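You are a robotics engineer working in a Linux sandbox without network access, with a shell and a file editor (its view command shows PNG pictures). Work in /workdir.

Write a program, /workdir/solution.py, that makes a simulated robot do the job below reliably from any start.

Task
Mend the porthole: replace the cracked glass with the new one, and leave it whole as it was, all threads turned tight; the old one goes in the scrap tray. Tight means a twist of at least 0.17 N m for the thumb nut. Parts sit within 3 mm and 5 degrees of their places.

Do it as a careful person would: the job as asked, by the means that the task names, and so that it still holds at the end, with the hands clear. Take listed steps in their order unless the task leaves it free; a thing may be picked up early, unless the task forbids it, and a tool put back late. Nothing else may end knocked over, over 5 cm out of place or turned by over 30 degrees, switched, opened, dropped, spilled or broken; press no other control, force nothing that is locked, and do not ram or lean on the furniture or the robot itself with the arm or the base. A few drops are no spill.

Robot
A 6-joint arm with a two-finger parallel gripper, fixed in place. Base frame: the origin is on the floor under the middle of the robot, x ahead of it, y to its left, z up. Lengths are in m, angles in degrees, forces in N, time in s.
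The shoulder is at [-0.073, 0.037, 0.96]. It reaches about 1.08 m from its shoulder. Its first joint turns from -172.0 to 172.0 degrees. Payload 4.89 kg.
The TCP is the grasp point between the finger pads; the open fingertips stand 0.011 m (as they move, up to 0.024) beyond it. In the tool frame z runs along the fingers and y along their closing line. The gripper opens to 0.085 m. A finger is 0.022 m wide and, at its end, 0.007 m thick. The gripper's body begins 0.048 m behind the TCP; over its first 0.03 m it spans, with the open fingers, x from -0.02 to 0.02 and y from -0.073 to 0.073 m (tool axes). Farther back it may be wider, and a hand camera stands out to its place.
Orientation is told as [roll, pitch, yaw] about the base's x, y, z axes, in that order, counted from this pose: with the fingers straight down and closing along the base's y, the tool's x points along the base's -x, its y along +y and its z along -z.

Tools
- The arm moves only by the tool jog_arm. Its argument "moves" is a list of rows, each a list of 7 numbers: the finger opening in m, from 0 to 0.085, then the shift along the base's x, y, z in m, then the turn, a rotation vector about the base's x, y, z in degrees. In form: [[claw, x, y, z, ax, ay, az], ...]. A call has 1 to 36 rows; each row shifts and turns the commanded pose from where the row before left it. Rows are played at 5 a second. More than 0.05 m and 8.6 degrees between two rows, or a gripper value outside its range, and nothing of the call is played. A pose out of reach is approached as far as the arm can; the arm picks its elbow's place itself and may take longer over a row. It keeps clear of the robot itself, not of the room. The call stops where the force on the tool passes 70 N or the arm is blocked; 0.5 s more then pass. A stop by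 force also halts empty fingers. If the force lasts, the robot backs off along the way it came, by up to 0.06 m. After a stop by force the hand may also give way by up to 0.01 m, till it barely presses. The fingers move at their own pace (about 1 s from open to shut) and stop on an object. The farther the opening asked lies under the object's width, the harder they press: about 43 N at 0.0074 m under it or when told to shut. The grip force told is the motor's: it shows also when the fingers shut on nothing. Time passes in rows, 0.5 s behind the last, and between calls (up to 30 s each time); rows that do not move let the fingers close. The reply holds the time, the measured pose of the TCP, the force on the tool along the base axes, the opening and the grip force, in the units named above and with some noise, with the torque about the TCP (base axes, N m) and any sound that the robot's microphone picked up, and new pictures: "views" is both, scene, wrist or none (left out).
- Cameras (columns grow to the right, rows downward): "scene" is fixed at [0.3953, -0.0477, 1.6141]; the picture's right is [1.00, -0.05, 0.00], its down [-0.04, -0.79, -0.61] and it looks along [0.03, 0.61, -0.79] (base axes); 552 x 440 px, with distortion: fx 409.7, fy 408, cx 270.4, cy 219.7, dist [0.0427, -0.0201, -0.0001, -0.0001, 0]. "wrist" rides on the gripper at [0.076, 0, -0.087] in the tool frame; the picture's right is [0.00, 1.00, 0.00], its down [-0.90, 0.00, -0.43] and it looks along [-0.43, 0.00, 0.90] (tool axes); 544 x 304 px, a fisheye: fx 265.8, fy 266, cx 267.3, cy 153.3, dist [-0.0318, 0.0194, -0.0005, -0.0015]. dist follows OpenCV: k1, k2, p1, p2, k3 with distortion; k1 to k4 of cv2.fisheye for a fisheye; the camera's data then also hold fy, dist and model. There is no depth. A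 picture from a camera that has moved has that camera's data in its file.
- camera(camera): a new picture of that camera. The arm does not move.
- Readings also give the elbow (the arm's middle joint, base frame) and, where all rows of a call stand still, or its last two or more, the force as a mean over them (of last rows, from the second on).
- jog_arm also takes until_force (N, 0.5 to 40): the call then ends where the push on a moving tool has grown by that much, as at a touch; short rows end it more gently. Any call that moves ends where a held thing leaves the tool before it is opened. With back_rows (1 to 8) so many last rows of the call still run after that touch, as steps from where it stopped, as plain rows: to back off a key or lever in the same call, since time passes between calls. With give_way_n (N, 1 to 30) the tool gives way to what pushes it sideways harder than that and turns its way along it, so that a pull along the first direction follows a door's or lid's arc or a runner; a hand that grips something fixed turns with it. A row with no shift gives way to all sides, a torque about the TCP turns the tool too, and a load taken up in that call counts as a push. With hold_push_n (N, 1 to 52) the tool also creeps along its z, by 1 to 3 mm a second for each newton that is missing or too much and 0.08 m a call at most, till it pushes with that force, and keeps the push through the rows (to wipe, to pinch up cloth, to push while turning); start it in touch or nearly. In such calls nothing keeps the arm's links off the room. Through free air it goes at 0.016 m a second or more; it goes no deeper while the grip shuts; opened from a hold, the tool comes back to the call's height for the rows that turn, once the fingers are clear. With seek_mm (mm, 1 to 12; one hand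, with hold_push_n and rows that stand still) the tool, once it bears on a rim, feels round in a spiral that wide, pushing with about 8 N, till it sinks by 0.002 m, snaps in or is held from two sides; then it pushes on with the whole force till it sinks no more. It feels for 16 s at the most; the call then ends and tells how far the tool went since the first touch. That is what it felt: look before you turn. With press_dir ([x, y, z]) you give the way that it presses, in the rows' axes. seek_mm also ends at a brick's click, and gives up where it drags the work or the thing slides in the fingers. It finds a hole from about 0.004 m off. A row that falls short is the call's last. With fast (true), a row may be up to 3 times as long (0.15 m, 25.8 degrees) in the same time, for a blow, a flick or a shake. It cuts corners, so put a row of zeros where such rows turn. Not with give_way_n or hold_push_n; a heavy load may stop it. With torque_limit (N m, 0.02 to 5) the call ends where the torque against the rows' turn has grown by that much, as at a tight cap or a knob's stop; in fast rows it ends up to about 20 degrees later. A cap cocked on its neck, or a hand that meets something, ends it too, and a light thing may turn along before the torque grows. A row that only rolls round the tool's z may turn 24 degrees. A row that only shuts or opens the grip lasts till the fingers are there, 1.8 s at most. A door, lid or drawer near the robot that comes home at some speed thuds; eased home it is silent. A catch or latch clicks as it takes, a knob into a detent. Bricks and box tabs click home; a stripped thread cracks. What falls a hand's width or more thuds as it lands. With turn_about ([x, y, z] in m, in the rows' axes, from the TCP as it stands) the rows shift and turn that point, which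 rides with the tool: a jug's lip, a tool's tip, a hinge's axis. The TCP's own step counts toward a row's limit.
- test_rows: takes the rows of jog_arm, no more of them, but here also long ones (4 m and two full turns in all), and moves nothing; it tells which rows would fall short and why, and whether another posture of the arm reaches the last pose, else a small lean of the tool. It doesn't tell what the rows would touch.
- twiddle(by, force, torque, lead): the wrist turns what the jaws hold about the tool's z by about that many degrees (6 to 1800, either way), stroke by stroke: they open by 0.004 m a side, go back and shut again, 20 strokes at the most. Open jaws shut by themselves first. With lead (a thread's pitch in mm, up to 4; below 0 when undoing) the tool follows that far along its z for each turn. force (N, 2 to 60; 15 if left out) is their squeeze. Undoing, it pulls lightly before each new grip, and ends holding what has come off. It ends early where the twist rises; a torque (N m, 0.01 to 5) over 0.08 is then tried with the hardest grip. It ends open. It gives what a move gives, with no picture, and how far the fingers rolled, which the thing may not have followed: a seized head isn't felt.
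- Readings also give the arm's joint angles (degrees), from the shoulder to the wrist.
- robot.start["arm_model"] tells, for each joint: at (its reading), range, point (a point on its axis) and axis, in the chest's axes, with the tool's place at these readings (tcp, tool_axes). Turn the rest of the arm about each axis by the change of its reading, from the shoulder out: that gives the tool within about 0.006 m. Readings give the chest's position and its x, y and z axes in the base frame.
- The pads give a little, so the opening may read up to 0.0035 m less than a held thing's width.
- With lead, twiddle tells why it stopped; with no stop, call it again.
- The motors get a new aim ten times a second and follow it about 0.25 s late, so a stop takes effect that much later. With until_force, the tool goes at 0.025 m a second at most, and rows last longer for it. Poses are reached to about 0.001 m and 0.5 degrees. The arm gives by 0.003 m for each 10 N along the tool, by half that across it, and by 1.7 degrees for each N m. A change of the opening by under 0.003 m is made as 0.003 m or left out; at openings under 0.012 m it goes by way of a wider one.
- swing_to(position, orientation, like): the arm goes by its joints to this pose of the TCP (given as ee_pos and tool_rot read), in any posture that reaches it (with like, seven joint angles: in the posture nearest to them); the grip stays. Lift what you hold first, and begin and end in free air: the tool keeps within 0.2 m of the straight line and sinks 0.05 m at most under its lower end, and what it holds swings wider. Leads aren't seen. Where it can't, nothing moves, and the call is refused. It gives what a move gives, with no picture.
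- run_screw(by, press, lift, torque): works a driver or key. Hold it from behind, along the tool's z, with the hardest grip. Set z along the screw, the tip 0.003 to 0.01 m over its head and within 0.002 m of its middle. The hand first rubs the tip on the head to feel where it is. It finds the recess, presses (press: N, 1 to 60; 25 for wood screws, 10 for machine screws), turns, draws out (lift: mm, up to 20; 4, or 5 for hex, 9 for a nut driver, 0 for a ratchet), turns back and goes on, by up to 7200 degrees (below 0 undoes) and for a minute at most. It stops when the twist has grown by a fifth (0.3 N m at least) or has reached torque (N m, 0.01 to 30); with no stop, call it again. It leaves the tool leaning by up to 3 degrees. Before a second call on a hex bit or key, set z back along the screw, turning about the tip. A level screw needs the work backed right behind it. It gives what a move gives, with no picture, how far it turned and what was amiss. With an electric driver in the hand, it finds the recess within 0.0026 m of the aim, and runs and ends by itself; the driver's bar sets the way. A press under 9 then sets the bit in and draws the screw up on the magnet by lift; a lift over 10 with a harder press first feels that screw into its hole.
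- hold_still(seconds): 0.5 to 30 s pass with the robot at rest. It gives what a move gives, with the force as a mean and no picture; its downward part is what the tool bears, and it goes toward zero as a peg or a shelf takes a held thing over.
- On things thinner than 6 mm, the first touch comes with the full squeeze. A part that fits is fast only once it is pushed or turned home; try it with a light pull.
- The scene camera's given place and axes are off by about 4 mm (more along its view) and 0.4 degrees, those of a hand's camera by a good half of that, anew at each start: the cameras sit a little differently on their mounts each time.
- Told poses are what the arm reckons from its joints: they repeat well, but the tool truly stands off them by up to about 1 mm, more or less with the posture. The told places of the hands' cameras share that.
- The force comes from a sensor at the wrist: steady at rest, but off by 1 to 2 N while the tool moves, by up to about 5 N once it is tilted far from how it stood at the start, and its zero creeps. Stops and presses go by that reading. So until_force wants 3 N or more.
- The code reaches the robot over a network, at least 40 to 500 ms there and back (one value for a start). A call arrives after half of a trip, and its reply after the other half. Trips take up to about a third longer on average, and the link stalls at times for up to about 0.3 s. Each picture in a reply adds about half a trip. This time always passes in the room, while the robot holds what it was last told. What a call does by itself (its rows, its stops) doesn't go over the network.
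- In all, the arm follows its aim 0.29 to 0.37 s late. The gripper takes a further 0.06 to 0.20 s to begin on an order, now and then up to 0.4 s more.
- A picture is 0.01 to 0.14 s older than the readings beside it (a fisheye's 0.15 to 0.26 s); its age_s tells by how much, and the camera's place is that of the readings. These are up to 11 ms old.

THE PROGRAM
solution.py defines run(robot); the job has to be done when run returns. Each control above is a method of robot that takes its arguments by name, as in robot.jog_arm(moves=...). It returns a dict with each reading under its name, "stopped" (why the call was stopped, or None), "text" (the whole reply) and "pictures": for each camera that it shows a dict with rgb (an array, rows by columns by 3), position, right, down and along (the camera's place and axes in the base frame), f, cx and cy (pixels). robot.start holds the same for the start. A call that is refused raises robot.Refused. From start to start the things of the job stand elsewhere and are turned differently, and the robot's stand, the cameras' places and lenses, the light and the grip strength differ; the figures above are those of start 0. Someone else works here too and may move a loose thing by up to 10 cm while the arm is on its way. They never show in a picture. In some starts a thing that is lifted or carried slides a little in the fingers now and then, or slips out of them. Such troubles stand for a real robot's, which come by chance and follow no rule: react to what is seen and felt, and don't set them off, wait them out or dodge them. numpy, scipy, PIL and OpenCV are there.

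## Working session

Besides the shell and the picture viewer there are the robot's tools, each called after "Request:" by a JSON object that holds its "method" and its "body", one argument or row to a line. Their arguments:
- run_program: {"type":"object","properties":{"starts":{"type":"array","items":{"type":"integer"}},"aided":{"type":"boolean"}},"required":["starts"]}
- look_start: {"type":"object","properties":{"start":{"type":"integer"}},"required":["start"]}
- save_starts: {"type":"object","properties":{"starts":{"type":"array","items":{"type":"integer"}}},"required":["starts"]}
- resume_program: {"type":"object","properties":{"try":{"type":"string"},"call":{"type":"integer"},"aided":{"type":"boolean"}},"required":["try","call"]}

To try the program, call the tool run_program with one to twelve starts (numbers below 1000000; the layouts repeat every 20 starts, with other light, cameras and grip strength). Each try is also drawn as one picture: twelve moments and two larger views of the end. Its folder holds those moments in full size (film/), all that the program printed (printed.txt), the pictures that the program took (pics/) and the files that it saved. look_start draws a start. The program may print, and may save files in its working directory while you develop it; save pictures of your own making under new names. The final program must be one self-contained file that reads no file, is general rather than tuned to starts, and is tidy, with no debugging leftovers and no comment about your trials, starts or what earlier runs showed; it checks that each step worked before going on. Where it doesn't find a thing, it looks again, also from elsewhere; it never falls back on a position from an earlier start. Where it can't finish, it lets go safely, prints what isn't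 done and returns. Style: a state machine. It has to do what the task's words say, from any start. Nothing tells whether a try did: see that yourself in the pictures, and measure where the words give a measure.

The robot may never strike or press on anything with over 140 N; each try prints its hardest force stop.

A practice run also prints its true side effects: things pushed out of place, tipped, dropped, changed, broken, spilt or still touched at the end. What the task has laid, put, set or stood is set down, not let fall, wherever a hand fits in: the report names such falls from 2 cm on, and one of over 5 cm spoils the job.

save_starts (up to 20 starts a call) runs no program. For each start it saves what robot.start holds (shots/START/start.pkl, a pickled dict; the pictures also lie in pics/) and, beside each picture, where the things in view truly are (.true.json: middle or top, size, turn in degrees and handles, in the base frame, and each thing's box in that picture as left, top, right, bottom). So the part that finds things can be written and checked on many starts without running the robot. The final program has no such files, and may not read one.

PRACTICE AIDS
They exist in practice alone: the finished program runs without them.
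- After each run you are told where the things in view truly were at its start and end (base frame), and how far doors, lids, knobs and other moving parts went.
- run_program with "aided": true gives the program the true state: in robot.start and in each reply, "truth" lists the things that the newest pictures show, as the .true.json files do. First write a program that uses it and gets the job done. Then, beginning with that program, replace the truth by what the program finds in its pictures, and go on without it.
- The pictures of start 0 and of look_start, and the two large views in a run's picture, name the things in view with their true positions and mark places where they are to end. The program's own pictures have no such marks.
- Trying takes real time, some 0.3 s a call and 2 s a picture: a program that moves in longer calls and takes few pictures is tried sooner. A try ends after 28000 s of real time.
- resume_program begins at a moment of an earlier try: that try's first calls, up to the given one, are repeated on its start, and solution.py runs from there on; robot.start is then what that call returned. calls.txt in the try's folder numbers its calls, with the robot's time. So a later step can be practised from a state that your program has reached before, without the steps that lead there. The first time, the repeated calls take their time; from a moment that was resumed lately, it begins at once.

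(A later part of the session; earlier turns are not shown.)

View /workdir/ends_043.png

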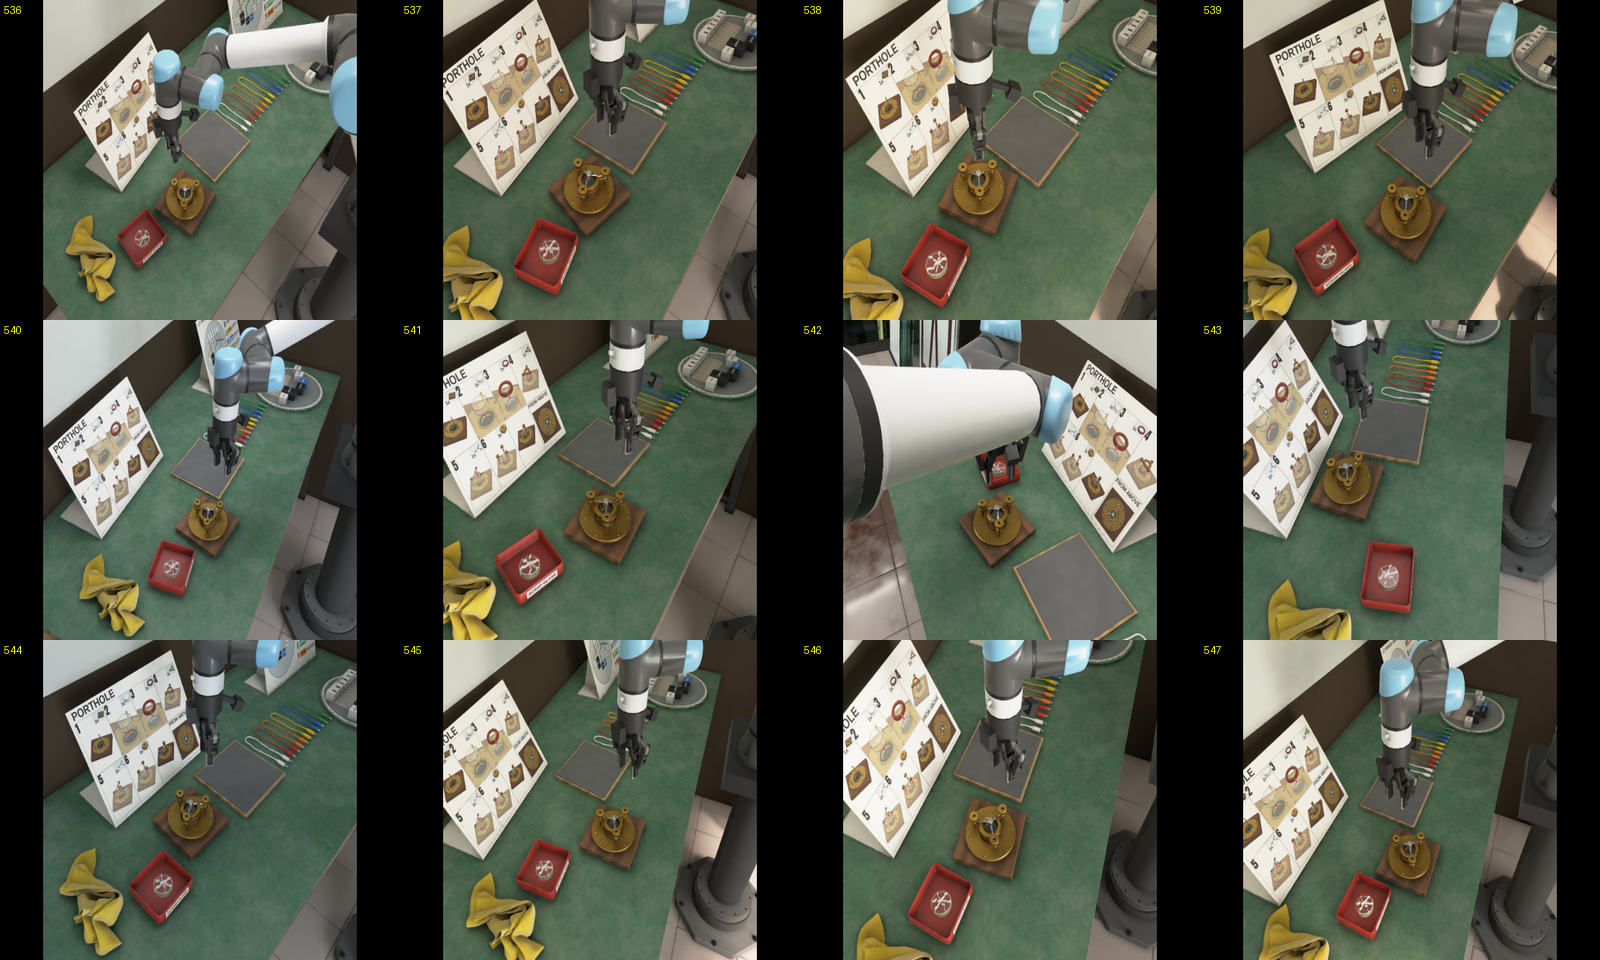

